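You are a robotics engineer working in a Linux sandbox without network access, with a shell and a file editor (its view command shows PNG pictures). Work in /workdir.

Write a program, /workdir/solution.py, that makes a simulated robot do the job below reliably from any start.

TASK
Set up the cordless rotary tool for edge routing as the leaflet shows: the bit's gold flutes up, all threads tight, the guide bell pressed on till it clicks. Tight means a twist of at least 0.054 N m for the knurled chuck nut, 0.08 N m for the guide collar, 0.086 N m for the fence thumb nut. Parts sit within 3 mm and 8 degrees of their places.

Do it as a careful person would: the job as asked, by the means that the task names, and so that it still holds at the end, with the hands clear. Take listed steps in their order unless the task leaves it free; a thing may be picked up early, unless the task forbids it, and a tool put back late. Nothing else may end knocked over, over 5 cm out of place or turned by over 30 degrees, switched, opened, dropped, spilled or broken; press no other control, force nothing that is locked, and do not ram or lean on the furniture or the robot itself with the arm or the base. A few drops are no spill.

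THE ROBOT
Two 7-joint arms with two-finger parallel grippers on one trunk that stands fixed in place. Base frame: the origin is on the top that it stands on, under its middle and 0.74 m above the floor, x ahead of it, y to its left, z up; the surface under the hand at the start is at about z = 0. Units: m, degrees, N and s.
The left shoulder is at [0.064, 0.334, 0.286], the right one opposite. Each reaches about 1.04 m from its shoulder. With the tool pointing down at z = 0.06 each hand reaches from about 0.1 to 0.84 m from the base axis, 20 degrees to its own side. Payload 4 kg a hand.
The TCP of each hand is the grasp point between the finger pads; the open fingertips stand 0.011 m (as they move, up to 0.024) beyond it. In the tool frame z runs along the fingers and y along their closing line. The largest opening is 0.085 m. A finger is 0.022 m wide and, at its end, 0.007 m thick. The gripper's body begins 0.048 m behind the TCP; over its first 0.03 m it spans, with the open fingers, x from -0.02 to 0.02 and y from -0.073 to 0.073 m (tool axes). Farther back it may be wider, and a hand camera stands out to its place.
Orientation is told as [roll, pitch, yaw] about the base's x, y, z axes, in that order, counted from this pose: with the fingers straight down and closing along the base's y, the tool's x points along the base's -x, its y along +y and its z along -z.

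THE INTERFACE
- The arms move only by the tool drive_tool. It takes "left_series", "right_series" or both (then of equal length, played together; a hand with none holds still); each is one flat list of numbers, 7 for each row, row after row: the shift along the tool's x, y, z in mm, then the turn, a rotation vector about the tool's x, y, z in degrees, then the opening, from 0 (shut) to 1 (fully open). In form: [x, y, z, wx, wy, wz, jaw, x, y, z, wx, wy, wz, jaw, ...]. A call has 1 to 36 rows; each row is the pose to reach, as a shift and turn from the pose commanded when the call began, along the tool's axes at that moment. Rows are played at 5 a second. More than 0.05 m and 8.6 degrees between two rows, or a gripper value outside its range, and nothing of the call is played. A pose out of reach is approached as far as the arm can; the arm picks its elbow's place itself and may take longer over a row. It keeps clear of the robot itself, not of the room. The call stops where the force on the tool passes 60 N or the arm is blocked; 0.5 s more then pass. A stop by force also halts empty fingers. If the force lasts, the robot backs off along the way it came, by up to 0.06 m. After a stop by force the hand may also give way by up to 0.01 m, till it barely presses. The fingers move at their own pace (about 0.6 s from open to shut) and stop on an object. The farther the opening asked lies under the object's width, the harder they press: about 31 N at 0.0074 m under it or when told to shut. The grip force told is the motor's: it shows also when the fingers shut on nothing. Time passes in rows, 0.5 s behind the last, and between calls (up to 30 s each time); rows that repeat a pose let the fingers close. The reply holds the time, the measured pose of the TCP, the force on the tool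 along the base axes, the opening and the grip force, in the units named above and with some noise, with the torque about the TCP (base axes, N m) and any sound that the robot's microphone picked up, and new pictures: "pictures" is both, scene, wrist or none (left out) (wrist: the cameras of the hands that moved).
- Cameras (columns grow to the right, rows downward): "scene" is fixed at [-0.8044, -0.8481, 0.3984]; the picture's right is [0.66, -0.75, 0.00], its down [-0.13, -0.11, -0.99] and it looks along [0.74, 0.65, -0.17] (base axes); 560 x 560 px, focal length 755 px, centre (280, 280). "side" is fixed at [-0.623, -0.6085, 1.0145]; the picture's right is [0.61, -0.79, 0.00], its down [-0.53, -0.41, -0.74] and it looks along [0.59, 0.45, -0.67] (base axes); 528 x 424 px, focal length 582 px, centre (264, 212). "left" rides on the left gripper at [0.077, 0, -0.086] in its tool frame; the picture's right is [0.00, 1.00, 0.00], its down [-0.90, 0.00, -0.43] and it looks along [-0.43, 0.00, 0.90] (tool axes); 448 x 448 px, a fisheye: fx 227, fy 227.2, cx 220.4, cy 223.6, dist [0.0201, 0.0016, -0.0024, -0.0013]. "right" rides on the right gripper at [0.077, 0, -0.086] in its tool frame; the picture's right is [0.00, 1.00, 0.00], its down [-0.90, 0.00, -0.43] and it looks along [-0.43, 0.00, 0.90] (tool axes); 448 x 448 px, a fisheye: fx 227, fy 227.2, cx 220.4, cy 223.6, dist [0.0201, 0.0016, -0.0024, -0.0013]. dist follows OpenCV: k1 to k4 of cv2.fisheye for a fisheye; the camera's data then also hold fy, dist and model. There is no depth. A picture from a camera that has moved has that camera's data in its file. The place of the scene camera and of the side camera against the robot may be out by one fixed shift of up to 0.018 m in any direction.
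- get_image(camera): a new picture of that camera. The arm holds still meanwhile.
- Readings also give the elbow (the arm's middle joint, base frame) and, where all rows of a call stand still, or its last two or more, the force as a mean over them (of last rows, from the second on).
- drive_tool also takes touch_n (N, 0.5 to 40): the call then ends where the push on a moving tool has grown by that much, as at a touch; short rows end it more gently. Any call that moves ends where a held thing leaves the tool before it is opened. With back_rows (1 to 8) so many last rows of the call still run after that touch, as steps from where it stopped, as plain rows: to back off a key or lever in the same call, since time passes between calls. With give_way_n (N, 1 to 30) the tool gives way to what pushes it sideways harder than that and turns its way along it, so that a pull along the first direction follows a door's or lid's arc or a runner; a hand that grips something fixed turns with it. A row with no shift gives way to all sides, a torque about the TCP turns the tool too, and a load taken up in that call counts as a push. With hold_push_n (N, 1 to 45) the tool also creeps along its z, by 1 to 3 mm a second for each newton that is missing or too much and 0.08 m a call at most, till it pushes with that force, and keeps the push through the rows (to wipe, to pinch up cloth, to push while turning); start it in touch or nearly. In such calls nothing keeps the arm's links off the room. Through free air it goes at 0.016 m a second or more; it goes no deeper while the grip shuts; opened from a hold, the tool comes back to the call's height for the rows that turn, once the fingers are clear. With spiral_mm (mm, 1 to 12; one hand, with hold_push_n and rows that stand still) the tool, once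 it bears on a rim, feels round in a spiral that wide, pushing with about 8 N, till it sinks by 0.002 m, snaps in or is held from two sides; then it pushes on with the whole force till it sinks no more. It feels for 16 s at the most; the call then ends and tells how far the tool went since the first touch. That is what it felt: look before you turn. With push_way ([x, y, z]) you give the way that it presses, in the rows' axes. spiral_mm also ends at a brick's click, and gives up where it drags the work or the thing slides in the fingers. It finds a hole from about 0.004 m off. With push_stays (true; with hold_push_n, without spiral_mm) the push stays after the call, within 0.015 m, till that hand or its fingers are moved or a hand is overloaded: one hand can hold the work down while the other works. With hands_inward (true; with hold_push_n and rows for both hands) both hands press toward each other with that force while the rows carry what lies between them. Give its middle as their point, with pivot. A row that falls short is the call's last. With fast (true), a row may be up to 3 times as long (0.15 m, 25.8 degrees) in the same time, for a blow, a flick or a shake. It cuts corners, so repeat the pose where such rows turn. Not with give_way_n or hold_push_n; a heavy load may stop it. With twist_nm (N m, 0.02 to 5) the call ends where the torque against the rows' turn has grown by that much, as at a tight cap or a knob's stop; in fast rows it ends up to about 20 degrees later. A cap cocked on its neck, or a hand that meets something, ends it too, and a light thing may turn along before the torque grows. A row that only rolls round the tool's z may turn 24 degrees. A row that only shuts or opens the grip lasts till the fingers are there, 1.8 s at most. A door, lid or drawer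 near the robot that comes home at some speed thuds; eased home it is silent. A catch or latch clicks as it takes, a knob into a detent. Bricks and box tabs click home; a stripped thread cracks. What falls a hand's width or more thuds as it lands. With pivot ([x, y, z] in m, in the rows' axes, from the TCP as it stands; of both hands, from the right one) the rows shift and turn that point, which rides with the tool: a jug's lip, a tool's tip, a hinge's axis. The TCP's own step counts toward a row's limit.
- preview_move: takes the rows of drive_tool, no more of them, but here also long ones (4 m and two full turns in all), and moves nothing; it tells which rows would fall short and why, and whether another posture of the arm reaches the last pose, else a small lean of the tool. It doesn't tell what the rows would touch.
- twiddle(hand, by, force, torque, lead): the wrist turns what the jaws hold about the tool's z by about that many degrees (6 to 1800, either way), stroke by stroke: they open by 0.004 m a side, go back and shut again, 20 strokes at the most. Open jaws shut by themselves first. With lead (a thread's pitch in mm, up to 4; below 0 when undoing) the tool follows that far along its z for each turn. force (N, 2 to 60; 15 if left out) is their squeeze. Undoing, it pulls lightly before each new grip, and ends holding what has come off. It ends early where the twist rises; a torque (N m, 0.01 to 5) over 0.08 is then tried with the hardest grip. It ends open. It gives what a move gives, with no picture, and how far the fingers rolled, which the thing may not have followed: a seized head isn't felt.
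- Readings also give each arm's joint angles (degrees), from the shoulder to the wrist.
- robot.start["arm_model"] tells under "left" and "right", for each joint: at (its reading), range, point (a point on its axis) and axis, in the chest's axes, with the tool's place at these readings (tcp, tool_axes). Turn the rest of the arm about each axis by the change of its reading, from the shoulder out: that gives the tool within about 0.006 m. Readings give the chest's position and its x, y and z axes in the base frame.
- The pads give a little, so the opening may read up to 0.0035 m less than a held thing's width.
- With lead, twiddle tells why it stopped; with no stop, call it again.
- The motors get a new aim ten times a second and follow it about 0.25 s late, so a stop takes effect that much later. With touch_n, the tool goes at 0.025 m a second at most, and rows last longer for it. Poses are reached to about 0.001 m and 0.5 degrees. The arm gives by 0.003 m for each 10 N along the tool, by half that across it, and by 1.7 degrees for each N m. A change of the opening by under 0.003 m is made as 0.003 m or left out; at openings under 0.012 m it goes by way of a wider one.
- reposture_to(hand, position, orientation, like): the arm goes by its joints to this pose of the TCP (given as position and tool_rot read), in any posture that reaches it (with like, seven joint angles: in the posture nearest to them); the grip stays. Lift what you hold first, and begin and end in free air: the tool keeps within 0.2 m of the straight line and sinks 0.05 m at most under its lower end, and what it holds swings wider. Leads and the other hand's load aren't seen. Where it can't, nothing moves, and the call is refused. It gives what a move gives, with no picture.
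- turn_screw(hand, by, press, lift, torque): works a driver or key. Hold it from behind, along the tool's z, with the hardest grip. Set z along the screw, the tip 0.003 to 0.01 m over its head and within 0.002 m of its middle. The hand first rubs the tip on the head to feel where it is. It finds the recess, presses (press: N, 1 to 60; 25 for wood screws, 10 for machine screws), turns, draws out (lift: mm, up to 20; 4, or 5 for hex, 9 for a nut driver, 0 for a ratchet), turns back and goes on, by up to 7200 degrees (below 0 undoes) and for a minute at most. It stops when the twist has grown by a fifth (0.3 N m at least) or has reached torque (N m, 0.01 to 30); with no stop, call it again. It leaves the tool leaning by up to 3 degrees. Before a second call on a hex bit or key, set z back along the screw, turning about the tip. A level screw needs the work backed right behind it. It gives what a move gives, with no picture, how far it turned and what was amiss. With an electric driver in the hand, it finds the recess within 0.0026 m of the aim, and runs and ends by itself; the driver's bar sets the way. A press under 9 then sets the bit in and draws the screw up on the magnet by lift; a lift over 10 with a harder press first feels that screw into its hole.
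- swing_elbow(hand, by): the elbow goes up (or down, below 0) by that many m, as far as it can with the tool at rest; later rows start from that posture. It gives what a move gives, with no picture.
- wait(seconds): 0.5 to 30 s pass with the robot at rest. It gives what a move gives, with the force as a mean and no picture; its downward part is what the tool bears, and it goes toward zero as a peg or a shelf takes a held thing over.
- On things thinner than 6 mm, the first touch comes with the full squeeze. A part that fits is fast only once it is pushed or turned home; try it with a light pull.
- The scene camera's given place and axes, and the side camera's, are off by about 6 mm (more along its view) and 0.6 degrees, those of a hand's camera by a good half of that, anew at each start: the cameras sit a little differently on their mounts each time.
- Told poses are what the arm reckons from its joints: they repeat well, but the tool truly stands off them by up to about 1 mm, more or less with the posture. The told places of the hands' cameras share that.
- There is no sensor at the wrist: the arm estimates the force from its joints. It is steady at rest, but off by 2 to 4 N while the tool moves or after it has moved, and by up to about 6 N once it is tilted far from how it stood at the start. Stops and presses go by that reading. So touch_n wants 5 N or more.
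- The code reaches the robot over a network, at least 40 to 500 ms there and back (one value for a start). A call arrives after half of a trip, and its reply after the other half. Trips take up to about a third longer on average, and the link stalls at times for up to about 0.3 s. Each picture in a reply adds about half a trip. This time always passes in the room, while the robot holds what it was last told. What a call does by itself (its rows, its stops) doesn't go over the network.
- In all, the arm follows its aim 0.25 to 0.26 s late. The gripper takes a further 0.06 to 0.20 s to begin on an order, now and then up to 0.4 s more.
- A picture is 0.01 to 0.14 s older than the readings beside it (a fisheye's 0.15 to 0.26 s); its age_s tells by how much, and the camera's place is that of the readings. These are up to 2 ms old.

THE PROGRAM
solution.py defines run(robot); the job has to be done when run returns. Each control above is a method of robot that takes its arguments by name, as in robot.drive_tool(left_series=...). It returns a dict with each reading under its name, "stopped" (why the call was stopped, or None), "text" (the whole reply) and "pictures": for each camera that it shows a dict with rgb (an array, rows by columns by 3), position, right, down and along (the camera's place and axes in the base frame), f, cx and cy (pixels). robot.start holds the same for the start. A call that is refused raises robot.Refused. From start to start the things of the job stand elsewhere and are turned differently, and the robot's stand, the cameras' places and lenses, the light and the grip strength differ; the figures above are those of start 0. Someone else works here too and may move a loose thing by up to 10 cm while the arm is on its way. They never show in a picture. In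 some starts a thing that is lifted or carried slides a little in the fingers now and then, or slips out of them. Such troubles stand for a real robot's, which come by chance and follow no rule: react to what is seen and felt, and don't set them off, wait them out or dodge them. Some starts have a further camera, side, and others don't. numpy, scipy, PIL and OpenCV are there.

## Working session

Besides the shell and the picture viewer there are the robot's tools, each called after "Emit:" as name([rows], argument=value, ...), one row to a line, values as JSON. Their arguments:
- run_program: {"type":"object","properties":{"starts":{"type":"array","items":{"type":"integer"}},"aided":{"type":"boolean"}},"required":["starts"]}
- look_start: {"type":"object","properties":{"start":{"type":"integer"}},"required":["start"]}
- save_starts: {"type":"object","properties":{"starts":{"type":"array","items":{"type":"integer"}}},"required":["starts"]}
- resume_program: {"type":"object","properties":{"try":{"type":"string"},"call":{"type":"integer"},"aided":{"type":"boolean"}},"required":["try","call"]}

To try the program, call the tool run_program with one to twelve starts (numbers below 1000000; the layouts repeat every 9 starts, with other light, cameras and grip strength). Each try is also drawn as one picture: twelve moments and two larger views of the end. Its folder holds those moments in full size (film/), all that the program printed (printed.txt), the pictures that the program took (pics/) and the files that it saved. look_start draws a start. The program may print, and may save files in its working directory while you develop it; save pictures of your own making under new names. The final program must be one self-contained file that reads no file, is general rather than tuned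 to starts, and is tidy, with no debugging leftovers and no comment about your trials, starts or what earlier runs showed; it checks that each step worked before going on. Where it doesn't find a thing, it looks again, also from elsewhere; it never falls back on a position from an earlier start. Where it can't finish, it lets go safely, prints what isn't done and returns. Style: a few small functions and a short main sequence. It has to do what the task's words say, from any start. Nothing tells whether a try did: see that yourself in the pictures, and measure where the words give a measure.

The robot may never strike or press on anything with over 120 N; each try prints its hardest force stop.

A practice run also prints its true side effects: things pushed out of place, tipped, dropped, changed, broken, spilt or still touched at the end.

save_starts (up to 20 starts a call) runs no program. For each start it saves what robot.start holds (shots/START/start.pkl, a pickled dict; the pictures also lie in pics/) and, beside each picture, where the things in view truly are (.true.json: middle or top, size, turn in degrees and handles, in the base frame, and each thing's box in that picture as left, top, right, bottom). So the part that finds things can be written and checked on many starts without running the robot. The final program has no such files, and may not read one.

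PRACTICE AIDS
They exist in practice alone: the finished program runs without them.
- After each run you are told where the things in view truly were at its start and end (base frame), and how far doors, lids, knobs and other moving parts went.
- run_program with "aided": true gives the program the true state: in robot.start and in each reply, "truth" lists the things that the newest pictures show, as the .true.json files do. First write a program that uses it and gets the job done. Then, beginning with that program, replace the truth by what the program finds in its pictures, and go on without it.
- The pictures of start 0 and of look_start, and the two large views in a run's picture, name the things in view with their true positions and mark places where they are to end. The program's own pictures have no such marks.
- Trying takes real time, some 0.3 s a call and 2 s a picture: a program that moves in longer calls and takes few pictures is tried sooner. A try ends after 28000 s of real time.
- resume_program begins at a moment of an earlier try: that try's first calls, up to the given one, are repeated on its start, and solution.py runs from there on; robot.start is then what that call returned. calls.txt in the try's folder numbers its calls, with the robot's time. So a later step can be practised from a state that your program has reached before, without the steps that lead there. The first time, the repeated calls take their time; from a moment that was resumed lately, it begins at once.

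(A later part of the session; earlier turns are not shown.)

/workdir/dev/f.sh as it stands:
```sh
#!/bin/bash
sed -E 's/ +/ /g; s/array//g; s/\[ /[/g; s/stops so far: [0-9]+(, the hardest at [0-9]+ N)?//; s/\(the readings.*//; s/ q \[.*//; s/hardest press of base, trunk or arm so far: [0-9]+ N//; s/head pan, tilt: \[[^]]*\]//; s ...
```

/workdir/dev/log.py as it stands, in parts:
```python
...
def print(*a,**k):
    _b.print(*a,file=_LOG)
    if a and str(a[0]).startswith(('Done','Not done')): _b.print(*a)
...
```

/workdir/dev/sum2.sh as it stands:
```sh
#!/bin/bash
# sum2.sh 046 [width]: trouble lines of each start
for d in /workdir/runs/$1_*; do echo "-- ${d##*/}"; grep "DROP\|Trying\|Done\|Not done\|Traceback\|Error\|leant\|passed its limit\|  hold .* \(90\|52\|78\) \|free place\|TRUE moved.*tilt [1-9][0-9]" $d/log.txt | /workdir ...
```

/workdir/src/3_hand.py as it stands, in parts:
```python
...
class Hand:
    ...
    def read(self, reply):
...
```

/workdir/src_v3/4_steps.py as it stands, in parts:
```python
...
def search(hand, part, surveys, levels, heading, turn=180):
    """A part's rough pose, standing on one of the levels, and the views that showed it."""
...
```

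Emit:
run_program(starts=[0,1,2,3,4,5,6,7,8], aided=true)

```text
start 0: the program ran to its end; ended at 1446 s after 723 calls; force stops 0; side effects: none; picture: runs/046_start0/film.png
truly, at the start (base frame, m): collet middle [0.155, 0.08, 0.023], turned -90.0 degrees; fluted trimming bit middle [0.155, 0.13, 0.041], turned -90.0 degrees; edge fence middle [0.3, -0.306, 0.009], turned -117.0 degrees; knurled chuck nut middle [0.166, 0.168, 0.023], turned -89.0 degrees; guide collar middle [0.065, 0.132, 0.017], turned -57.0 degrees; guide bell middle [0.162, -0.203, 0.036], turned -87.0 degrees; fence thumb nut middle [0.037, -0.115, 0.007], turned -107.0 degrees; fence thumb nut middle [0.08, -0.207, 0.007], turned -65.0 degrees; edge guide leaflet middle [0.311, 0.076, 0.133], turned -97.0 degrees; cordless rotary tool middle [0.125, -0.05, 0.087], turned -90.0 degrees; sander leaflet middle [0.339, -0.65, 0.133], turned -90.0 degrees
truly, at the end (base frame, m): edge fence middle [0.125, -0.081, 0.215], turned -90.0 degrees; knurled chuck nut middle [0.125, -0.05, 0.169], turned 27.0 degrees; guide collar middle [0.125, -0.05, 0.158], turned -72.0 degrees; guide bell middle [0.125, -0.063, 0.189], turned -90.0 degrees; fence thumb nut middle [0.105, -0.095, 0.223], turned -77.0 degrees; fence thumb nut middle [0.145, -0.095, 0.223], turned 151.0 degrees; cordless rotary tool middle [0.125, -0.05, 0.087], turned -90.0 degrees; edge guide leaflet middle [0.311, 0.076, 0.133], turned -97.0 degrees; new rubber drum middle [0.145, -0.91, 0.03], turned -90.0 degrees; sander leaflet middle [0.339, -0.65, 0.133], turned -90.0 degrees
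Done: the tool is set up for edge routing.

start 1: the program ran to its end; ended at 1799 s after 951 calls; force stops 0; side effects: none; picture: runs/046_start1/film.png
truly, at the start (base frame, m): collet middle [0.155, 0.08, 0.023], turned -90.0 degrees; fluted trimming bit middle [0.155, 0.13, 0.041], turned -90.0 degrees; edge fence middle [0.268, -0.243, 0.009], turned -59.0 degrees; knurled chuck nut middle [0.163, 0.188, 0.023], turned -95.0 degrees; guide collar middle [0.079, 0.12, 0.017], turned -119.0 degrees; guide bell middle [0.17, -0.224, 0.036], turned -68.0 degrees; fence thumb nut middle [0.081, -0.196, 0.007], turned -103.0 degrees; fence thumb nut middle [0.027, -0.14, 0.007], turned -103.0 degrees; edge guide leaflet middle [0.341, 0.105, 0.133], turned -88.0 degrees; cordless rotary tool middle [0.125, -0.05, 0.087], turned -90.0 degrees; sander leaflet middle [0.339, -0.65, 0.133], turned -90.0 degrees
truly, at the end (base frame, m): fluted trimming bit middle [0.125, -0.05, 0.183], turned -40.0 degrees; edge fence middle [0.125, -0.082, 0.215], turned -90.0 degrees; knurled chuck nut middle [0.125, -0.05, 0.169], turned -117.0 degrees; guide collar middle [0.125, -0.05, 0.158], turned -150.0 degrees; guide bell middle [0.125, -0.063, 0.189], turned -90.0 degrees; fence thumb nut middle [0.145, -0.095, 0.223], turned -115.0 degrees; fence thumb nut middle [0.105, -0.095, 0.223], turned -91.0 degrees; cordless rotary tool middle [0.125, -0.05, 0.087], turned -90.0 degrees; worn sanding sleeve middle [0.125, -0.74, 0.117], turned -90.0 degrees; edge guide leaflet middle [0.341, 0.105, 0.133], turned -88.0 degrees; new rubber drum middle [0.145, -0.91, 0.03], turned -90.0 degrees; sander leaflet middle [0.339, -0.65, 0.133], turned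 -90.0 degrees
Done: the tool is set up for edge routing.

start 2: the program ran to its end; ended at 1457 s after 782 calls; force stops 0; side effects: none; picture: runs/046_start2/film.png
truly, at the start (base frame, m): collet middle [0.155, 0.08, 0.023], turned -90.0 degrees; fluted trimming bit middle [0.155, 0.13, 0.041], turned -90.0 degrees; edge fence middle [0.26, -0.335, 0.009], turned -70.0 degrees; knurled chuck nut middle [0.153, 0.165, 0.023], turned -100.0 degrees; guide collar middle [0.029, 0.106, 0.017], turned -91.0 degrees; guide bell middle [0.272, -0.203, 0.036], turned -94.0 degrees; fence thumb nut middle [0.129, -0.213, 0.007], turned -98.0 degrees; fence thumb nut middle [-0.03, -0.251, 0.007], turned -72.0 degrees; edge guide leaflet middle [0.301, 0.15, 0.133], turned -93.0 degrees; sander leaflet middle [0.339, -0.65, 0.133], turned -90.0 degrees; cordless rotary tool middle [0.125, -0.05, 0.087], turned -90.0 degrees
truly, at the end (base frame, m): edge fence middle [0.125, -0.083, 0.215], turned -89.0 degrees; guide collar middle [0.125, -0.05, 0.158], turned 1.0 degrees; guide bell middle [0.125, -0.064, 0.189], turned -89.0 degrees; fence thumb nut middle [0.146, -0.095, 0.223], turned -140.0 degrees; fence thumb nut middle [0.106, -0.096, 0.223], turned -9.0 degrees; cordless rotary tool middle [0.125, -0.05, 0.087], turned -89.0 degrees; worn sanding sleeve middle [0.125, -0.74, 0.117], turned -90.0 degrees; edge guide leaflet middle [0.301, 0.15, 0.133], turned -93.0 degrees; new rubber drum middle [0.145, -0.91, 0.03], turned -90.0 degrees; sander leaflet middle [0.339, -0.65, 0.133], turned -90.0 degrees
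Done: the tool is set up for edge routing.

start 3: the program ran to its end; ended at 2823 s after 1121 calls; force stops 0; side effects: none; picture: runs/046_start3/film.png
truly, at the start (base frame, m): collet middle [0.155, 0.08, 0.023], turned -90.0 degrees; fluted trimming bit middle [0.155, 0.13, 0.041], turned -90.0 degrees; edge fence middle [0.266, -0.3, 0.009], turned -76.0 degrees; knurled chuck nut middle [0.161, 0.157, 0.023], turned -94.0 degrees; guide collar middle [0.064, 0.118, 0.017], turned -86.0 degrees; guide bell middle [0.132, -0.179, 0.036], turned -94.0 degrees; fence thumb nut middle [0.058, -0.206, 0.007], turned -110.0 degrees; fence thumb nut middle [-0.011, -0.187, 0.007], turned -78.0 degrees; edge guide leaflet middle [0.295, 0.155, 0.133], turned -91.0 degrees; sander leaflet middle [0.339, -0.65, 0.133], turned -90.0 degrees; cordless rotary tool middle [0.125, -0.05, 0.087], turned -90.0 degrees; worn sanding sleeve middle [0.125, -0.74, 0.117], turned -90.0 degrees; scrap tray middle [0.115, -0.52, 0.015], turned -90.0 degrees
truly, at the end (base frame, m): fluted trimming bit middle [0.176, -0.04, 0.002], turned 162.0 degrees; edge fence middle [0.266, -0.3, 0.009], turned -76.0 degrees; knurled chuck nut middle [0.125, -0.05, 0.169], turned 22.0 degrees; guide collar middle [0.125, -0.05, 0.158], turned -26.0 degrees; guide bell middle [0.268, -0.218, 0.027], turned -147.0 degrees; fence thumb nut middle [0.058, -0.206, 0.007], turned -110.0 degrees; fence thumb nut middle [-0.011, -0.187, 0.007], turned -78.0 degrees; worn sanding sleeve middle [0.125, -0.74, 0.117], turned -90.0 degrees; cordless rotary tool middle [0.125, -0.05, 0.087], turned -89.0 degrees; new rubber drum middle [0.145, -0.91, 0.03], turned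 -90.0 degrees; sander leaflet middle [0.339, -0.65, 0.133], turned -90.0 degrees; scrap tray middle [0.115, -0.52, 0.015], turned -90.0 degrees
Not done: guide bell, and the steps after it (the guide bell could not be put in its place).

start 4: the program ran to its end; ended at 414 s after 336 calls; force stops 0; side effects: eg nut is still touched; picture: runs/046_start4/film.png
truly, at the start (base frame, m): collet middle [0.155, 0.13, 0.023], turned -90.0 degrees; fluted trimming bit middle [0.155, 0.18, 0.041], turned -90.0 degrees; edge fence middle [0.256, -0.209, 0.009], turned -95.0 degrees; knurled chuck nut middle [0.141, 0.235, 0.023], turned -90.0 degrees; guide collar middle [0.034, 0.123, 0.017], turned -96.0 degrees; guide bell middle [0.15, -0.155, 0.036], turned -111.0 degrees; fence thumb nut middle [0.008, -0.13, 0.007], turned -104.0 degrees; fence thumb nut middle [0.014, -0.088, 0.007], turned -81.0 degrees; edge guide leaflet middle [0.333, 0.119, 0.133], turned -91.0 degrees; cordless rotary tool middle [0.125, 0.0, 0.087], turned -90.0 degrees; sander leaflet middle [0.339, -0.6, 0.133], turned -90.0 degrees
truly, at the end (base frame, m): fluted trimming bit middle [0.125, 0.0, 0.183], turned -105.0 degrees; edge fence middle [0.256, -0.209, 0.009], turned -95.0 degrees; knurled chuck nut middle [0.127, -0.012, 0.272], turned 114.0 degrees; guide collar middle [0.034, 0.123, 0.017], turned -96.0 degrees; guide bell middle [0.15, -0.155, 0.036], turned -111.0 degrees; fence thumb nut middle [0.008, -0.13, 0.007], turned -104.0 degrees; fence thumb nut middle [0.014, -0.088, 0.007], turned -81.0 degrees; cordless rotary tool middle [0.125, 0.0, 0.087], turned -90.0 degrees; edge guide leaflet middle [0.333, 0.119, 0.133], turned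 -91.0 degrees; blue t-shirt middle [0.064, 0.617, 0.032], its own corners (two of the hem, then the upper outer ends) [[0.059, 0.696, 0.001], [0.069, 0.624, 0.001], [-0.034, 0.567, 0.001], [0.141, 0.672, 0.001]], the middle of its top edge [0.042, 0.533, 0.005], 20% lying open
Not done: chuck nut, and the steps after it (the right hand could not get to its place).

start 5: the program ran to its end; ended at 477 s after 372 calls; force stops 0; side effects: none; picture: runs/046_start5/film.png
truly, at the start (base frame, m): collet middle [0.155, 0.08, 0.023], turned -90.0 degrees; fluted trimming bit middle [0.155, 0.13, 0.041], turned -90.0 degrees; edge fence middle [0.228, -0.331, 0.009], turned -72.0 degrees; knurled chuck nut middle [0.165, 0.177, 0.023], turned -88.0 degrees; guide collar middle [0.087, 0.149, 0.017], turned -114.0 degrees; guide bell middle [0.211, -0.179, 0.036], turned -99.0 degrees; fence thumb nut middle [0.012, -0.135, 0.007], turned -110.0 degrees; fence thumb nut middle [0.05, -0.111, 0.007], turned -95.0 degrees; edge guide leaflet middle [0.307, 0.139, 0.133], turned -85.0 degrees; cordless rotary tool middle [0.125, -0.05, 0.087], turned -90.0 degrees; sander leaflet middle [0.339, -0.65, 0.133], turned -90.0 degrees; scrap tray middle [0.115, -0.52, 0.015], turned -90.0 degrees
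truly, at the end (base frame, m): collet middle [0.125, -0.05, 0.165], turned 24.0 degrees; fluted trimming bit middle [0.164, 0.023, 0.002], turned 75.0 degrees; edge fence middle [0.228, -0.331, 0.009], turned -72.0 degrees; knurled chuck nut middle [0.165, 0.177, 0.023], turned -88.0 degrees; guide collar middle [0.087, 0.149, 0.017], turned -114.0 degrees; guide bell middle [0.211, -0.179, 0.036], turned -99.0 degrees; fence thumb nut middle [0.012, -0.135, 0.007], turned -110.0 degrees; fence thumb nut middle [0.05, -0.111, 0.007], turned -95.0 degrees; edge guide leaflet middle [0.308, 0.139, 0.133], turned -85.0 degrees; cordless rotary tool middle [0.125, -0.05, 0.087], turned -90.0 degrees; blue t-shirt middle [0.064, 0.567, 0.032], its own corners (two of the hem, then the upper outer ends) [[0.059, 0.646, 0.001], [0.069, 0.574, 0.001], [-0.034, 0.517, 0.001], [0.141, 0.622, 0.001]], the middle of its top edge [0.042, 0.483, 0.005], 20% lying open
Not done: bit, and the steps after it (the bit could not be put in its place).

start 6: the program ran to its end; ended at 1565 s after 746 calls; force stops 0; side effects: none; picture: runs/046_start6/film.png
truly, at the start (base frame, m): collet middle [0.155, 0.08, 0.023], turned -90.0 degrees; fluted trimming bit middle [0.155, 0.13, 0.041], turned -90.0 degrees; edge fence middle [0.16, -0.338, 0.009], turned -104.0 degrees; knurled chuck nut middle [0.164, 0.19, 0.023], turned -85.0 degrees; guide collar middle [0.01, 0.093, 0.017], turned -102.0 degrees; guide bell middle [0.227, -0.228, 0.036], turned -114.0 degrees; fence thumb nut middle [0.088, -0.151, 0.007], turned -123.0 degrees; fence thumb nut middle [-0.045, -0.201, 0.007], turned -107.0 degrees; edge guide leaflet middle [0.311, 0.096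, 0.133], turned -86.0 degrees; sander leaflet middle [0.339, -0.65, 0.133], turned -90.0 degrees; scrap tray middle [0.115, -0.52, 0.015], turned -90.0 degrees; cordless rotary tool middle [0.125, -0.05, 0.087], turned -90.0 degrees
truly, at the end (base frame, m): edge fence middle [0.124, -0.082, 0.215], turned -91.0 degrees; guide collar middle [0.125, -0.05, 0.158], turned -12.0 degrees; guide bell middle [0.125, -0.064, 0.189], turned -91.0 degrees; fence thumb nut middle [0.104, -0.095, 0.223], turned 161.0 degrees; fence thumb nut middle [0.144, -0.096, 0.223], turned -64.0 degrees; cordless rotary tool middle [0.125, -0.05, 0.087], turned -89.0 degrees; worn sanding sleeve middle [0.125, -0.74, 0.117], turned -90.0 degrees; edge guide leaflet middle [0.311, 0.096, 0.133], turned -86.0 degrees; new rubber drum middle [0.145, -0.91, 0.03], turned -90.0 degrees; sander leaflet middle [0.339, -0.65, 0.133], turned -90.0 degrees
Done: the tool is set up for edge routing.

start 7: the program ran to its end; ended at 1302 s after 897 calls; force stops 0; side effects: none; picture: runs/046_start7/film.png
truly, at the start (base frame, m): collet middle [0.155, 0.08, 0.023], turned -90.0 degrees; fluted trimming bit middle [0.155, 0.13, 0.041], turned -90.0 degrees; edge fence middle [0.29, -0.298, 0.009], turned -112.0 degrees; knurled chuck nut middle [0.164, 0.167, 0.023], turned -89.0 degrees; guide collar middle [0.091, 0.151, 0.017], turned -86.0 degrees; guide bell middle [0.173, -0.202, 0.036], turned -92.0 degrees; fence thumb nut middle [0.058, -0.183, 0.007], turned -91.0 degrees; fence thumb nut middle [0.024, -0.252, 0.007], turned -70.0 degrees; edge guide leaflet middle [0.313, 0.086, 0.133], turned -82.0 degrees; cordless rotary tool middle [0.125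, -0.05, 0.087], turned -90.0 degrees; sander leaflet middle [0.339, -0.65, 0.133], turned -90.0 degrees; scrap tray middle [0.115, -0.52, 0.015], turned -90.0 degrees
truly, at the end (base frame, m): fluted trimming bit middle [0.125, -0.05, 0.183], turned -90.0 degrees; edge fence middle [0.29, -0.298, 0.009], turned -112.0 degrees; knurled chuck nut middle [0.171, 0.099, 0.019], turned 88.0 degrees; guide collar middle [0.091, 0.151, 0.017], turned -86.0 degrees; guide bell middle [0.173, -0.202, 0.036], turned -92.0 degrees; fence thumb nut middle [0.058, -0.183, 0.007], turned -91.0 degrees; fence thumb nut middle [0.024, -0.252, 0.007], turned -70.0 degrees; edge guide leaflet middle [0.313, 0.086, 0.133], turned -82.0 degrees; cordless rotary tool middle [0.125, -0.05, 0.087], turned -90.0 degrees; blue t-shirt middle [0.064, 0.567, 0.032], its own corners (two of the hem, then the upper outer ends) [[0.059, 0.646, 0.001], [0.068, 0.574, 0.001], [-0.034, 0.517, 0.001], [0.141, 0.622, 0.001]], the middle of its top edge [0.042, 0.483, 0.005], 20% lying open
Not done: chuck nut, and the steps after it (the chuck nut could not be put in its place).

start 8: the program ran to its end; ended at 966 s after 611 calls; force stops 0; side effects: eg bell is still touched; picture: runs/046_start8/film.png
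truly, at the start (base frame, m): collet middle [0.155, 0.08, 0.023], turned -90.0 degrees; fluted trimming bit middle [0.155, 0.13, 0.041], turned -90.0 degrees; edge fence middle [0.28, -0.203, 0.009], turned -76.0 degrees; knurled chuck nut middle [0.148, 0.156, 0.023], turned -91.0 degrees; guide collar middle [0.055, 0.103, 0.017], turned -70.0 degrees; guide bell middle [0.178, -0.221, 0.036], turned -92.0 degrees; fence thumb nut middle [0.093, -0.186, 0.007], turned -108.0 degrees; fence thumb nut middle [-0.025, -0.122, 0.007], turned -112.0 degrees; edge guide leaflet middle [0.303, 0.159, 0.133], turned -96.0 degrees; cordless rotary tool middle [0.125, -0.05, 0.087], turned -90.0 degrees
truly, at the end (base frame, m): edge fence middle [0.28, -0.203, 0.009], turned -76.0 degrees; knurled chuck nut middle [0.125, -0.05, 0.169], turned 99.0 degrees; guide collar middle [0.125, -0.05, 0.158], turned 5.0 degrees; guide bell middle [0.165, -0.242, 0.086], turned -81.0 degrees; fence thumb nut middle [0.093, -0.186, 0.007], turned -108.0 degrees; fence thumb nut middle [-0.025, -0.122, 0.007], turned -112.0 degrees; cordless rotary tool middle [0.125, -0.05, 0.087], turned -89.0 degrees; scrap tray middle [0.115, -0.52, 0.015], turned -90.0 degrees; worn sanding sleeve middle [0.125, -0.74, 0.117], turned -90.0 degrees; sander leaflet middle [0.339, -0.65, 0.133], turned -90.0 degrees; new rubber drum middle [0.145, -0.91, 0.03], turned -90.0 degrees; edge guide leaflet middle [0.303, 0.159, 0.133], turned -96.0 degrees
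Not done: guide bell, and the steps after it (the left hand could not get to its place).
```

```bash
cd /workdir; dev/sum2.sh 046 700
```

```text
-- 046_start0
DROP#342 guide bell L0;[149 -255 26] tilt 52;slip;hold52:69;aside#451;[11 -176 26] tilt 52;hold52:-36;Done: the tool is set up for edge routing.;

-- 046_start1
DROP#90 collet L0;slip;the chuck nut has slid in the fingers.;something is in the way beside the chuck nut.;DROP#360 chuck nut L0;slip;DROP#549 guide bell L0;[181 -252 26] tilt 52;slip;hold52:-36;hold52:-38;slip;DROP#718 fence L0;slip;DROP#812 thumb nut L1;slip;Done: the tool is set up for edge routing.;

-- 046_start2
DROP#217 chuck nut L0;slip;aside#568;DROP#612 thumb nut L0;[7 -168 7] tilt 90;slip;hold90:-55;Done: the tool is set up for edge routing.;

-- 046_start3
[131 -50 169] tilt 13;DROP#315 chuck nut L0;slip;[176 -40 2] tilt 90;slip;[136 -169 26] tilt 52;hold52:-52;aside#583;slip;the left hand could not get to its place.;[268 -218 27] tilt 165;the guide bell is nowhere to be seen.;Not done: guide bell, and the steps after it (the guide bell could not be put in its place).;

-- 046_start4
DROP#207 chuck nut L1;[113 210 7] tilt 90;slip;hold90:-90;aside#269;[75 191 7] tilt 90;hold90:-55;!#328 leant;!#329 leant;the right hand could not get to its place.;!#332 leant;!#333 leant;Not done: chuck nut, and the steps after it (the right hand could not get to its place).;!#335 leant;!#336 leant;

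-- 046_start5
DROP#87 collet L0;slip;DROP#231 bit L1;[165 28 2] tilt 90;slip;the fingers missed the bit.;!#337 leant;!#338 leant;the right hand could not get to its place.;!#339 leant;!#341 leant;!#342 leant;the right hand could not get to its place.;!#343 leant;!#345 leant;!#346 leant;the right hand could not get to its place.;!#349 leant;!#350 leant;the right hand could not get to its place.;!#351 leant;!#354 leant;the right hand could not get to its place.;!#355 leant;!#357 leant;!#358 leant;the right hand could not get to its place.;!#359 leant;!#361 leant;!#362 leant;the right hand could not get to its place.;!#365 leant;!#366 leant;the right hand could not get to its place.;!#369 leant;!#370 leant;t

-- 046_start6
aside#431;aside#590;DROP#632 thumb nut L0;slip;the thumb nut has been moved.;Done: the tool is set up for edge routing.;

-- 046_start7
DROP#94 collet L1;slip;DROP#272 chuck nut L0;[171 99 19] tilt 90;slip;hold90:-90;there is no room to set the chuck nut down.;hold90:-90;there is no room to set the chuck nut down.;hold90:-90;there is no room to set the chuck nut down.;[170 100 19] tilt 90;hold90:-90;there is no room to set the chuck nut down.;hold90:-90;there is no room to set the chuck nut down.;hold90:-90;there is no room to set the chuck nut down.;hold90:-90;there is no room to set the chuck nut down.;hold90:-90;there is no room to set the chuck nut down.;[169 99 19] tilt 90;hold90:-90;there is no room to set the chuck nut down.;hold90:-90;there is no room to set the chuck nut down.;hold90:-90;there is no room to set the 

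-- 046_start8
DROP#87 collet L0;slip;DROP#265 chuck nut L0;[111 54 7] tilt 90;slip;hold90:-90;aside#332;[77 174 7] tilt 90;hold90:-55;DROP#545 guide bell L0;[163 -227 26] tilt 52;slip;hold52:-36;the left hand could not get to its place.;Not done: guide bell, and the steps after it (the left hand could not get to its place).;
```

```bash
cd /workdir; sed -n '/Step: bit/,/Step: guide collar/p' runs/046_start3/log.txt | dev/f.sh | grep -v "^ spot\|^ settle" | head -70
```

```text
Step: bit
 plan bit [153.82 129.99 62 180 0 ] [145.0, 215.0]
 flutes [154.02 129.99 70 180 ] guess [153.82 129.99 70 180 ]
 ease [154.02 129.99 62 180 0 ] [154.9 129.9 61.4]
 shut 0.0033 [154.3 130 61.2] [2.6, 3.3, 2.0]
 hold bit 0.0 [0.28 0 -8.8 ] lean 0.0
 ease [124.67 -49.68 199.23 180 0 ] [124.7 -49.1 229.7]
 lower [1.3, 2.3, 1.9] top [124.38 -49.11 238.5 180 ]
 ease [124.93 -49.92 199.23 180 0 ] [125.4 -49 229.6]
 lower [1.2, 3.1, 0.9] top [125.13 -48.98 238.4 180 ]
 ease [124.27 -49.33 199.23 180 0 ] [124.6 -48.6 229.5]
 lower [1.4, 3.1, 0.9] top [124.33 -48.58 238.3 180 ]
 ease [123.98 -50.62 199.23 180 0 ] [124.3 -49.8 229.2]
 lower [1.6, 4.2, 2.9] top [124.03 -49.78 238 180 ]
 ease [125.16 -50.06 199.23 180 0 ] [125.5 -49.4 229.3]
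 lower [1.4, 1.4, 2.5] top [125.23 -49.37 238.1 180 ]
 ease [123.74 -49.75 199.23 180 0 ] [124 -49 229.2]
 lower [-0.2, 3.1, 2.2] top [123.73 -48.98 238 180 ]
 ease [124.9 -50.52 199.23 180 0 ] [125 -50 228.9]
 lower [0.3, 2.5, 0.1] top [124.73 -49.97 237.7 180 ]
 ease [125.1 -48.84 199.23 180 0 ] [125.1 -47.8 229.1]
 lower [0.4, 1.1, 1.8] top [124.83 -47.78 237.9 180 ]
 ease [123.85 -50.41 199.23 180 0 ] [124.3 -49.6 228.9]
 lower [0.7, 2.0, 2.0] top [124.02 -49.58 237.7 180 ]
 ease [125.84 -50.18 199.23 180 0 ] [125.5 -48.8 228.6]
 lower [1.5, 2.2, 0.8] top [125.23 -48.78 237.4 180 ]
 ease [124.18 -48.89 199.23 180 0 ] [124.5 -48.3 228.9]
 lower [1.1, 2.5, 0.5] top [124.23 -48.28 237.7 180 ]
 ease [124.31 -50.81 199.23 180 0 ] [124.6 -50.2 228.3]
 lower [0.5, 2.8, 1.8] top [124.33 -50.18 237.1 180 ]
 ease [125.74 -49.06 199.23 180 0 ] [125.7 -47.9 228.3]
 lower [1.2, 2.3, 2.1] top [125.43 -47.88 237.1 180 ]
 ease [123.53 -49.66 199.23 180 0 ] [124.1 -49.2 228 ]
 lower [2.2, 1.2, 1.2] top [123.83 -49.18 236.8 180 ]
 ease [125.44 -50.77 199.23 180 0 ] [125.3 -50.3 228 ]
 lower [1.9, 0.6, 0.5] top [125.03 -50.28 236.8 180 ]
 ease [125.07 -48.61 199.23 180 0 ] [124.5 -47.7 227.8]
 lower [0.6, 0.1, 2.0] top [124.23 -47.68 236.6 180 ]
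 ease [123.59 -51.29 199.23 180 0 ] [123.6 -50.5 227.7]
 lower [-0.7, 2.1, 3.4] top [123.33 -50.47 236.5 180 ]
 ease [126.06 -49.86 199.23 180 0 ] [126.4 -48.9 216.6]
 lower [2.3, 1.7, -0.8] top [126.13 -48.88 225.4 180 ]
 TRUE moved fluted trimming bit [131 -50 169] yaw -73.0 tilt 13
 flutes [124.38 -47.68 212.03 -90 ] guess [124.38 -49.68 212.03 -90 ]
== #276 t 368.0 real 459
Step: chuck nut
 plan chuck nut [160.1 157.27 42 60 0 ] [25.0, 95.0]
 ease [160.32 157.01 41.74 60 0 ] [160.9 157.3 41 ]
 shut 0.0141 [159.8 157.1 41.3] [1.9, 1.0, 1.6]
 hold chuck nut 0.0 [0.21 0 7.56] lean 0.0
DROP #315 chuck nut leg 0 from [141.56 49.88 64.24 60 ]
 shut 0.0 [141.6 50.4 101.6] [0.3, 2.6, 0.9]
 TRUE moved knurled chuck nut [142 50 23] yaw -106.0 tilt 0
Trying again: the chuck nut slipped out of the fingers.
 plan chuck nut [141.12 49.94 42 60 0 ] [25.0, 95.0]
 ease [141.5 50.13 41.68 60 0 ] [141.6 49.2 41.4]
 shut 0.0144 [141.8 50.1 41.5] [1.2, 1.4, 2.2]
 hold chuck nut 0.0 [-0.11 0 7.82] lean 0.0
 ease [124.55 -49.46 186.05 180 0 ] [125 -48.7 196.2]
 lower [1.3, 1.0, 2.3] top [125.11 -48.74 188.38 180 ]
 ease [124.64 -49.09 186.05 180 0 ] [124.8 -48.7 196.5]
 lower [0.9, 0.9, 1.8] top [124.91 -48.74 188.68 180 ]
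 ease [124.22 -48.47 186.05 180 0 ] [124.5 -48.6 196.5]
 lower [0.6, 2.4, 2.2] top [124.61 -48.64 188.68 180 ]
 ease [123.35 -50.42 186.05 180 0 ] [123.5 -49.8 196.4]
 lower [0.5, 2.4, 1.4] top [123.61 -49.86 188.58 180 ]
 ease [125.44 -48.79 186.05 180 0 ] [125.4 -47.9 201.5]
 lower [-0.2, 1.7, 1.1] top [125.51 -47.9 193.68 180 ]
 ease [123.45 -48.24 186.05 180 0 ] [123.7 -47.8 201.6]
 lower [1.8, 1.2, 0.8] top [123.81 -47.8 193.78 180 ]
```

```bash
cd /workdir; echo S1; sed -n '/Step: chuck nut/,/DROP/p' runs/046_start1/log.txt | dev/f.sh 130 | grep -v "^ spot" | head -24; echo S4; grep -B7 -A1 -m1 "leant" runs/046_start4/log.txt | dev/f.sh 200;  grep -m1 SHORT runs/046_start4/log.txt;  echo S5; grep -B8 -A1 -m1 "leant" runs/046_start5/log.txt | dev/f.sh 200; grep -m1 SHORT runs/046_start5/log.txt; echo S8; tail -12 runs/046_start8/log.txt | dev/f.sh 230; grep -m1 SHORT runs/046_start8/log.txt
```

```text
S1
Step: chuck nut
 plan chuck nut [164.21 190.8 42 105 0 ] [70.0, 140.0]
 ease [163.58 190 42.88 105 0 ] [162.4 190.4 42.9]
 settle #256 [163.58 190 42.88 105 0 ] miss [-0.18 -0.2 0.32]
 shut 0.0149 [157.9 189.1 43.8] [-7.8, -1.2, 3.8]
 hold chuck nut 0.0 [-0.6 0 8.83] lean 0.0
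 not sighted #260 chuck nut
Trying again: the chuck nut has slid in the fingers.
 settle #263 [163.42 190.57 73.71 105 0 ] miss [0.18 -0.17 -0.21]
 ease [164.45 190.03 39.71 105 0 ] [163.9 190.6 46.8]
 lower [-0.7, -0.1, -0.4] top [164.02 190.02 37.97 105 ]
 TRUE moved knurled chuck nut [162 194 23] yaw -90.0 tilt 0
 plan chuck nut [162.78 197.32 42 180 0 ] [145.0, 215.0]
 ease [162.85 196.88 41.79 180 0 ] [161.9 198.2 46.6]
Trying again: something is in the way beside the chuck nut.
 plan chuck nut [163.5 198.04 42 150 0 ] [115.0, 185.0]
 ease [162.47 197.14 42.53 150 0 ] [162 198.3 46.6]
Trying again: something is in the way beside the chuck nut.
 plan chuck nut [163.19 197.31 42 210 0 ] [150.0, 210.0]
 ease [162.61 197.03 42 210 0 ] [162.8 197.5 42.6]
 settle #354 [162.61 197.03 42 210 0 ] miss [0.29 0.57 0.2 ]
 shut 0.014 [164.1 197.7 42.7] [3.6, 1.2, 1.8]
 hold chuck nut 0.0 [1.64 0 8.7 ] lean 0.0
DROP #360 chuck nut leg 0 from [148.85 109.92 64.3 210 ]
S4
 settle #314 [59.48 188.3 30.97 187.97 35 ] miss [-0.18 -0.1 0.53]
 ease [59.48 188.3 19.97 187.97 35 ] [59.2 188.1 25.3]
 shut 0.0135 [58.5 189.3 26.1] [-3.2, -3.5, 7.7]
 hold chuck nut 90 [-2.29 -0 24.65] lean -55.0
 seating [124.51 -0.02 169.2 180 ]
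 ! #328 t=406 r [143.4 0 266.5] [-0.3, -2.1, 1.5] w 0.0135 the right upper arm leant on something, up to 82 N |  |  | stopped in row 7 (right hand): the arm was blocked (upper arm on something outside
 SHORT [143.4 -0.02 266.21 180 -55 ] [143.4 0 266.5] [8.0, 47.0, -66.9, 95.9, -4.1, 78.9, 108.4]
  SHORT [143.4   -0.02 266.21 180.   -55.  ] [143.4   0.  266.5] [8.0, 47.0, -66.9, 95.9, -4.1, 78.9, 108.4]
S5
 ease [174.94 23.99 20.38 193.4 -27 ] [175.2 24.5 27.2]
 shut 0.0 [176.6 26.1 28.4] [-0.4, -1.9, 12.7]
Trying again: the fingers missed the bit.
 ! #337 t=448 r [251.8 41.6 183.1] [-0.1, 0.2, -0.7] w 0.0852 the right forearm leant on something, up to 33 N |  |  | stopped in row 5 (right hand): the arm was blocked; the commanded pose is now the
 SHORT [306.98 55.57 290 193.4 -27 ] [251.8 41.6 183.1] [40.9, 38.2, -16.5, 84.2, -8.0, 79.2, 140.8]
  SHORT [306.98  55.57 290.   193.4  -27.  ] [251.8  41.6 183.1] [40.9, 38.2, -16.5, 84.2, -8.0, 79.2, 140.8]
S8
 ! #610 t=966 l [166.9 -252 96.1] [0.3, 0.3, -1.8] w 0.0576 left hand out of reach, approached as far as the arm can: row 1 (row 1: the arm would meet the robot's body; short by 0.029 m and 0.0 degrees)
 SHORT [176.2 -307.56 290 -80.5 16.2 ] [166.9 -252 96.1] [78.9, 63.2, -2.2, 42.2, 2.1, 90.9, 0.0]
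 ! #611 t=966 l [166.9 -252 96.1] [0.2, 0.2, -1.9] w 0.0576 left hand out of reach, approached as far as the arm can: row 1 (row 1: the arm would meet the robot's body; short by 0.029 m and 0.0 degrees)
 SHORT [176.2 -307.56 290 -80.5 16.2 ] [166.9 -252 96.1] [78.9, 63.2, -2.2, 42.2, 2.1, 90.9, 0.0]
The left hand stays where it is: the left hand could not get to its place.
maxrss MB 568 cpu 101
  SHORT [ 166.51 -256.4   106.69  -80.66   16.  ] [ 166.9 -252.    96. ] [78.9, 63.2, -2.2, 42.1, 2.1, 91.0, 0.0]
```

```bash
cd /workdir; ls runs/046_start1/pics | grep -v json | awk -F_ '$1>=243 && $1<=345' | tr '\n' ' '; cat dev/view.py | head -20
```

```text
243_right.png 258_right.png 261_right.png 270_right.png 273_right.png 281_right.png 284_right.png 289_right.png 298_right.png 315_right.png 318_right.png 326_right.png 329_right.png 334_right.png 345_right.png import sys,pickle,numpy as np,cv2
def load(f):
    if f.endswith('.pkl'): return pickle.load(open(f,'rb'))['pic']['rgb'][:,:,::-1].copy()
    return cv2.imread(f)
def bright(im,g=0.6):
    return (255*(im/255.)**g).astype(np.uint8)
if __name__=='__main__':
    out=sys.argv[1]; cols=int(sys.argv[2]); sc=float(sys.argv[3]); crop=eval(sys.argv[4]); flip=int(sys.argv[5])
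    ims=[]
    for f in sys.argv[6:]:
        im=bright(load(f))
        if crop: im=im[crop[1]:crop[3],crop[0]:crop[2]]
        im=cv2.resize(im,None,fx=sc,fy=sc,interpolation=cv2.INTER_CUBIC)
        if flip: im=im[::-1,::-1].copy()
        cv2.putText(im,f.split('/')[-1][:-4],(4,14),0,0.5,(0,0,255),1)
        ims.append(im)
    while len(ims)%cols: ims.append(ims[0]*0)
    cv2.imwrite(out,np.vstack([np.hstack(ims[i:i+cols]) for i in range(0,len(ims),cols)]))
```

```bash
cd /workdir; p=runs/046_start1/pics; python3 dev/view.py /tmp/a.png 3 1.7 "(110,110,330,330)" 0 $p/243_right.png $p/258_right.png $p/273_right.png
```

```text
(no output)
```

View /tmp/a.png

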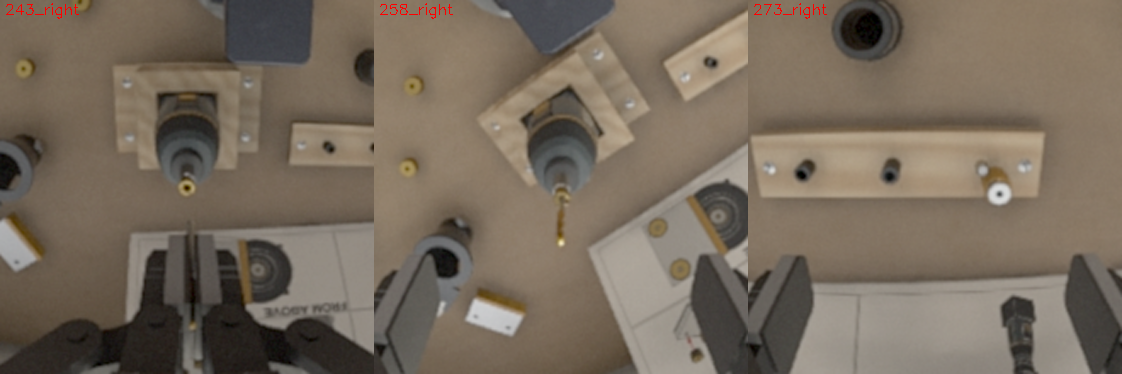

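```bash
cd /workdir; sed -n '/Step: guide bell/,/nowhere/p' runs/046_start3/log.txt | dev/f.sh 170 | grep -v "^ spot\|^ settle\|suspects" | head -30; echo; sed -n '/DROP #231/,/missed/p' runs/046_start5/log.txt | dev/f.sh 170 | grep -v "^ spot\|suspects"; grep -A3 "hold guide bell 52" runs/046_start1/log.txt | dev/f.sh 150 | head -20;  grep -B6 "has been moved" runs/046_start6/log.txt | dev/f.sh 150
```

```text
Step: guide bell
 plan guide bell [131.53 -178.26 50 -93 0 ] [-128.0, -58.0]
 ease [131.45 -176.38 50.73 -93.5 0 ] [132.3 -176.9 51.9]
 shut 0.0576 [131.5 -176.1 52.4] [-1.3, 2.1, -1.4]
 hold guide bell 0.0 [-11.21 0 -1.37] lean 0.0
Trying again: the guide bell slipped out of the fingers.
 ! #536 t=886 l [131.4 -176 86.9] [0.8, 1.0, -2.5] w 0.0 stopped in row 1 (left hand): the held thing left the tool; the commanded pose is now the measured one
 SHORT [130.86 -175.66 120 -93.5 0 ] [131.4 -176 86.9] [75.4, 41.4, -10.5, 90.5, 9.3, 48.7, 4.2]
 TRUE moved guide bell [136 -169 26] yaw -99.0 tilt 52
 sight_fallen #556 guide bell [132.55 -175.31 29 ] (52, 0.0, ([134.02, -174.2 , 47.6 , -98.75, 52 ]))
 plan guide bell [133.31 -178.86 36.69 -98.75 0 ] [-98.75018269128972]
 ease [133.31 -178.86 36.69 -98.75 0 ] [133.3 -178.5 36.5]
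 shut 0.0579 [133.3 -178.7 36.9] [0.1, 2.1, -1.3]
 hold guide bell 52 [-4.58 -0 -10.69] lean -52.0
 seating None
 free place #583 [265.1 -176.15 50.02 -10 -52 ]
 ! #584 t=983 l [203.4 -176.8 106 ] [0.8, 2.0, -1.0] w 0.0 stopped in row 5 (left hand): the held thing left the tool; the commanded pose is now the measured one
 SHORT [265.1 -176.15 106.69 -98.75 0 ] [203.4 -176.8 106 ] [71.0, 41.2, -5.0, 85.6, 3.7, 53.5, 22.1]
Trying again: the guide bell slipped out of the fingers.
 ! #592 t=998 l [127 -152 289.7] [0.8, 3.3, -4.2] w 0.0852 left hand out of reach, approached as far as the arm can: row 2 (row 2: the arm would meet the robot's body; sh
 SHORT [80 -150 290 -170 0] [127 -152 289.7] [94.2, 25.4, -22.9, 100.3, 61.1, 75.5, -122.1]
 ! #593 t=999 l [127.1 -152.1 290 ] [0.8, 3.3, -4.3] w 0.0852 left hand out of reach, approached as far as the arm can: row 1 (row 1: the arm would meet the robot's body;
 SHORT [80 -150 290 -170 0] [127.1 -152.1 290 ] [94.1, 25.4, -22.9, 100.2, 61.1, 75.6, -122.1]
Trying again: the left hand could not get to its place.
 ! #596 t=1001 l [126.4 -152.2 289.9] [1.0, 3.5, -4.2] w 0.0852 left hand out of reach, approached as far as the arm can: row 1 (row 1: the arm would meet the robot's bod
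 SHORT [80 -150 290 -170 0] [126.4 -152.2 289.9] [94.1, 25.4, -23.0, 100.2, 61.0, 75.5, -121.4]
 ! #597 t=1002 l [126.5 -152.1 289.9] [0.8, 3.6, -4.1] w 0.0852 left hand out of reach, approached as far as the arm can: row 2 (row 2: the arm would meet the robot's bod
 SHORT [80 -150 290 -170 0] [126.5 -152.1 289.9] [94.1, 25.4, -23.0, 100.2, 61.0, 75.5, -121.4]
Trying again: the left hand could not get to its place.
 TRUE moved guide bell [268 -218 27] yaw -147.0 tilt 165

DROP #231 bit leg 1 from [143.7 54.99 201.4 180 ]
 ! #232 t=307 r [143.8 55.1 193.3] [1.4, -0.9, -1.1] w 0.0101  | heard: thud
 shut 0.0 [143.6 54.9 223.4] [1.0, 0.6, 0.5]
 TRUE moved fluted trimming bit [165 28 2] yaw 69.0 tilt 90
Trying again: the bit slipped out of the fingers.
 sight_fallen #260 bit [175.89 24.7 4.6 ] (90, 0.0, ([181.36, 21.56, 1.6 , -21.4 , 90 ]))
 plan bit [181.36 21.56 26.17 173.6 -17 ] [173.60258130278544]
 settle #280 [181.36 21.56 31.17 173.6 -17 ] miss [0.14 0.14 -0.07]
 ease [181.36 21.56 20.17 173.6 -17 ] [182 21.5 26.5]
 shut 0.0 [182.8 23.1 28.1] [0.9, -3.1, 14.2]
Trying again: the fingers missed the bit.
 hold guide bell 52 [-7.68 -0 -9.05] lean -36.0
 seating [125.36 -49.83 207.54 -90 ]
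 sight_held #616 guide bell [124.4 -50.49 294.42 -90 2.47] expected [125.85 -49.36 295.59 -90 ]
 hold guide bell 52 [-7.45 0 -7.44] lean -38.47269531395891
 settle #617 [125.36 -60.29 270.35 -90 -38.47] miss [-0.06 0.09 -0.35]
 spot #651 thumb nut 2 [50.46 -163.16 14 -90 ] 0.90
 plan thumb nut [50.46 -163.16 26.5 -120 0 ] [-155.0, -85.0]
 TRUE moved fence thumb nut [132 -195 7] yaw -145.0 tilt 0
 not sighted #665 thumb nut
Trying again: the thumb nut has been moved.
```

```bash
cd /workdir; python3 - <<'E'
import re,glob,numpy as np
d=[];pk=[]
for f in sorted(glob.glob('runs/0[234]*/log.txt')):
    t=open(f).read()
    for m in re.finditer(r'flutes \[([^\]]*)\] guess \[([^\]]*)\]',t):
        a,b=(np.array(x.split(),float) for x in m.groups())
        if a[2]>200: d.append(round(float(np.hypot(*(a-b)[:2])),1))
    m=re.search(r'Step: bit(.*?)Step: chuck',t,re.S)
    if m: pk.append((f[5:-8].replace('_start',':'),[round(float(x.split()[2])-212) for x in re.findall(r'lower .* top \[([^\]]*)\]',m[1])]))
print(sorted(d)); print([(n,p) for n,p in pk if len(p)>1 or (p and abs(p[0])>1)]); print(len(pk))
E
```

```text
[0.0, 0.1, 0.1, 0.1, 0.1, 0.2, 0.2, 0.3, 0.3, 0.3, 0.3, 0.4, 0.4, 0.4, 0.5, 0.5, 0.6, 0.6, 0.7, 0.8, 2.0]
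[('028:25', [11]), ('046:3', [26, 26, 26, 26, 26, 26, 26, 26, 26, 25, 26, 25, 25, 25, 25, 25, 24, 13])]
21
```

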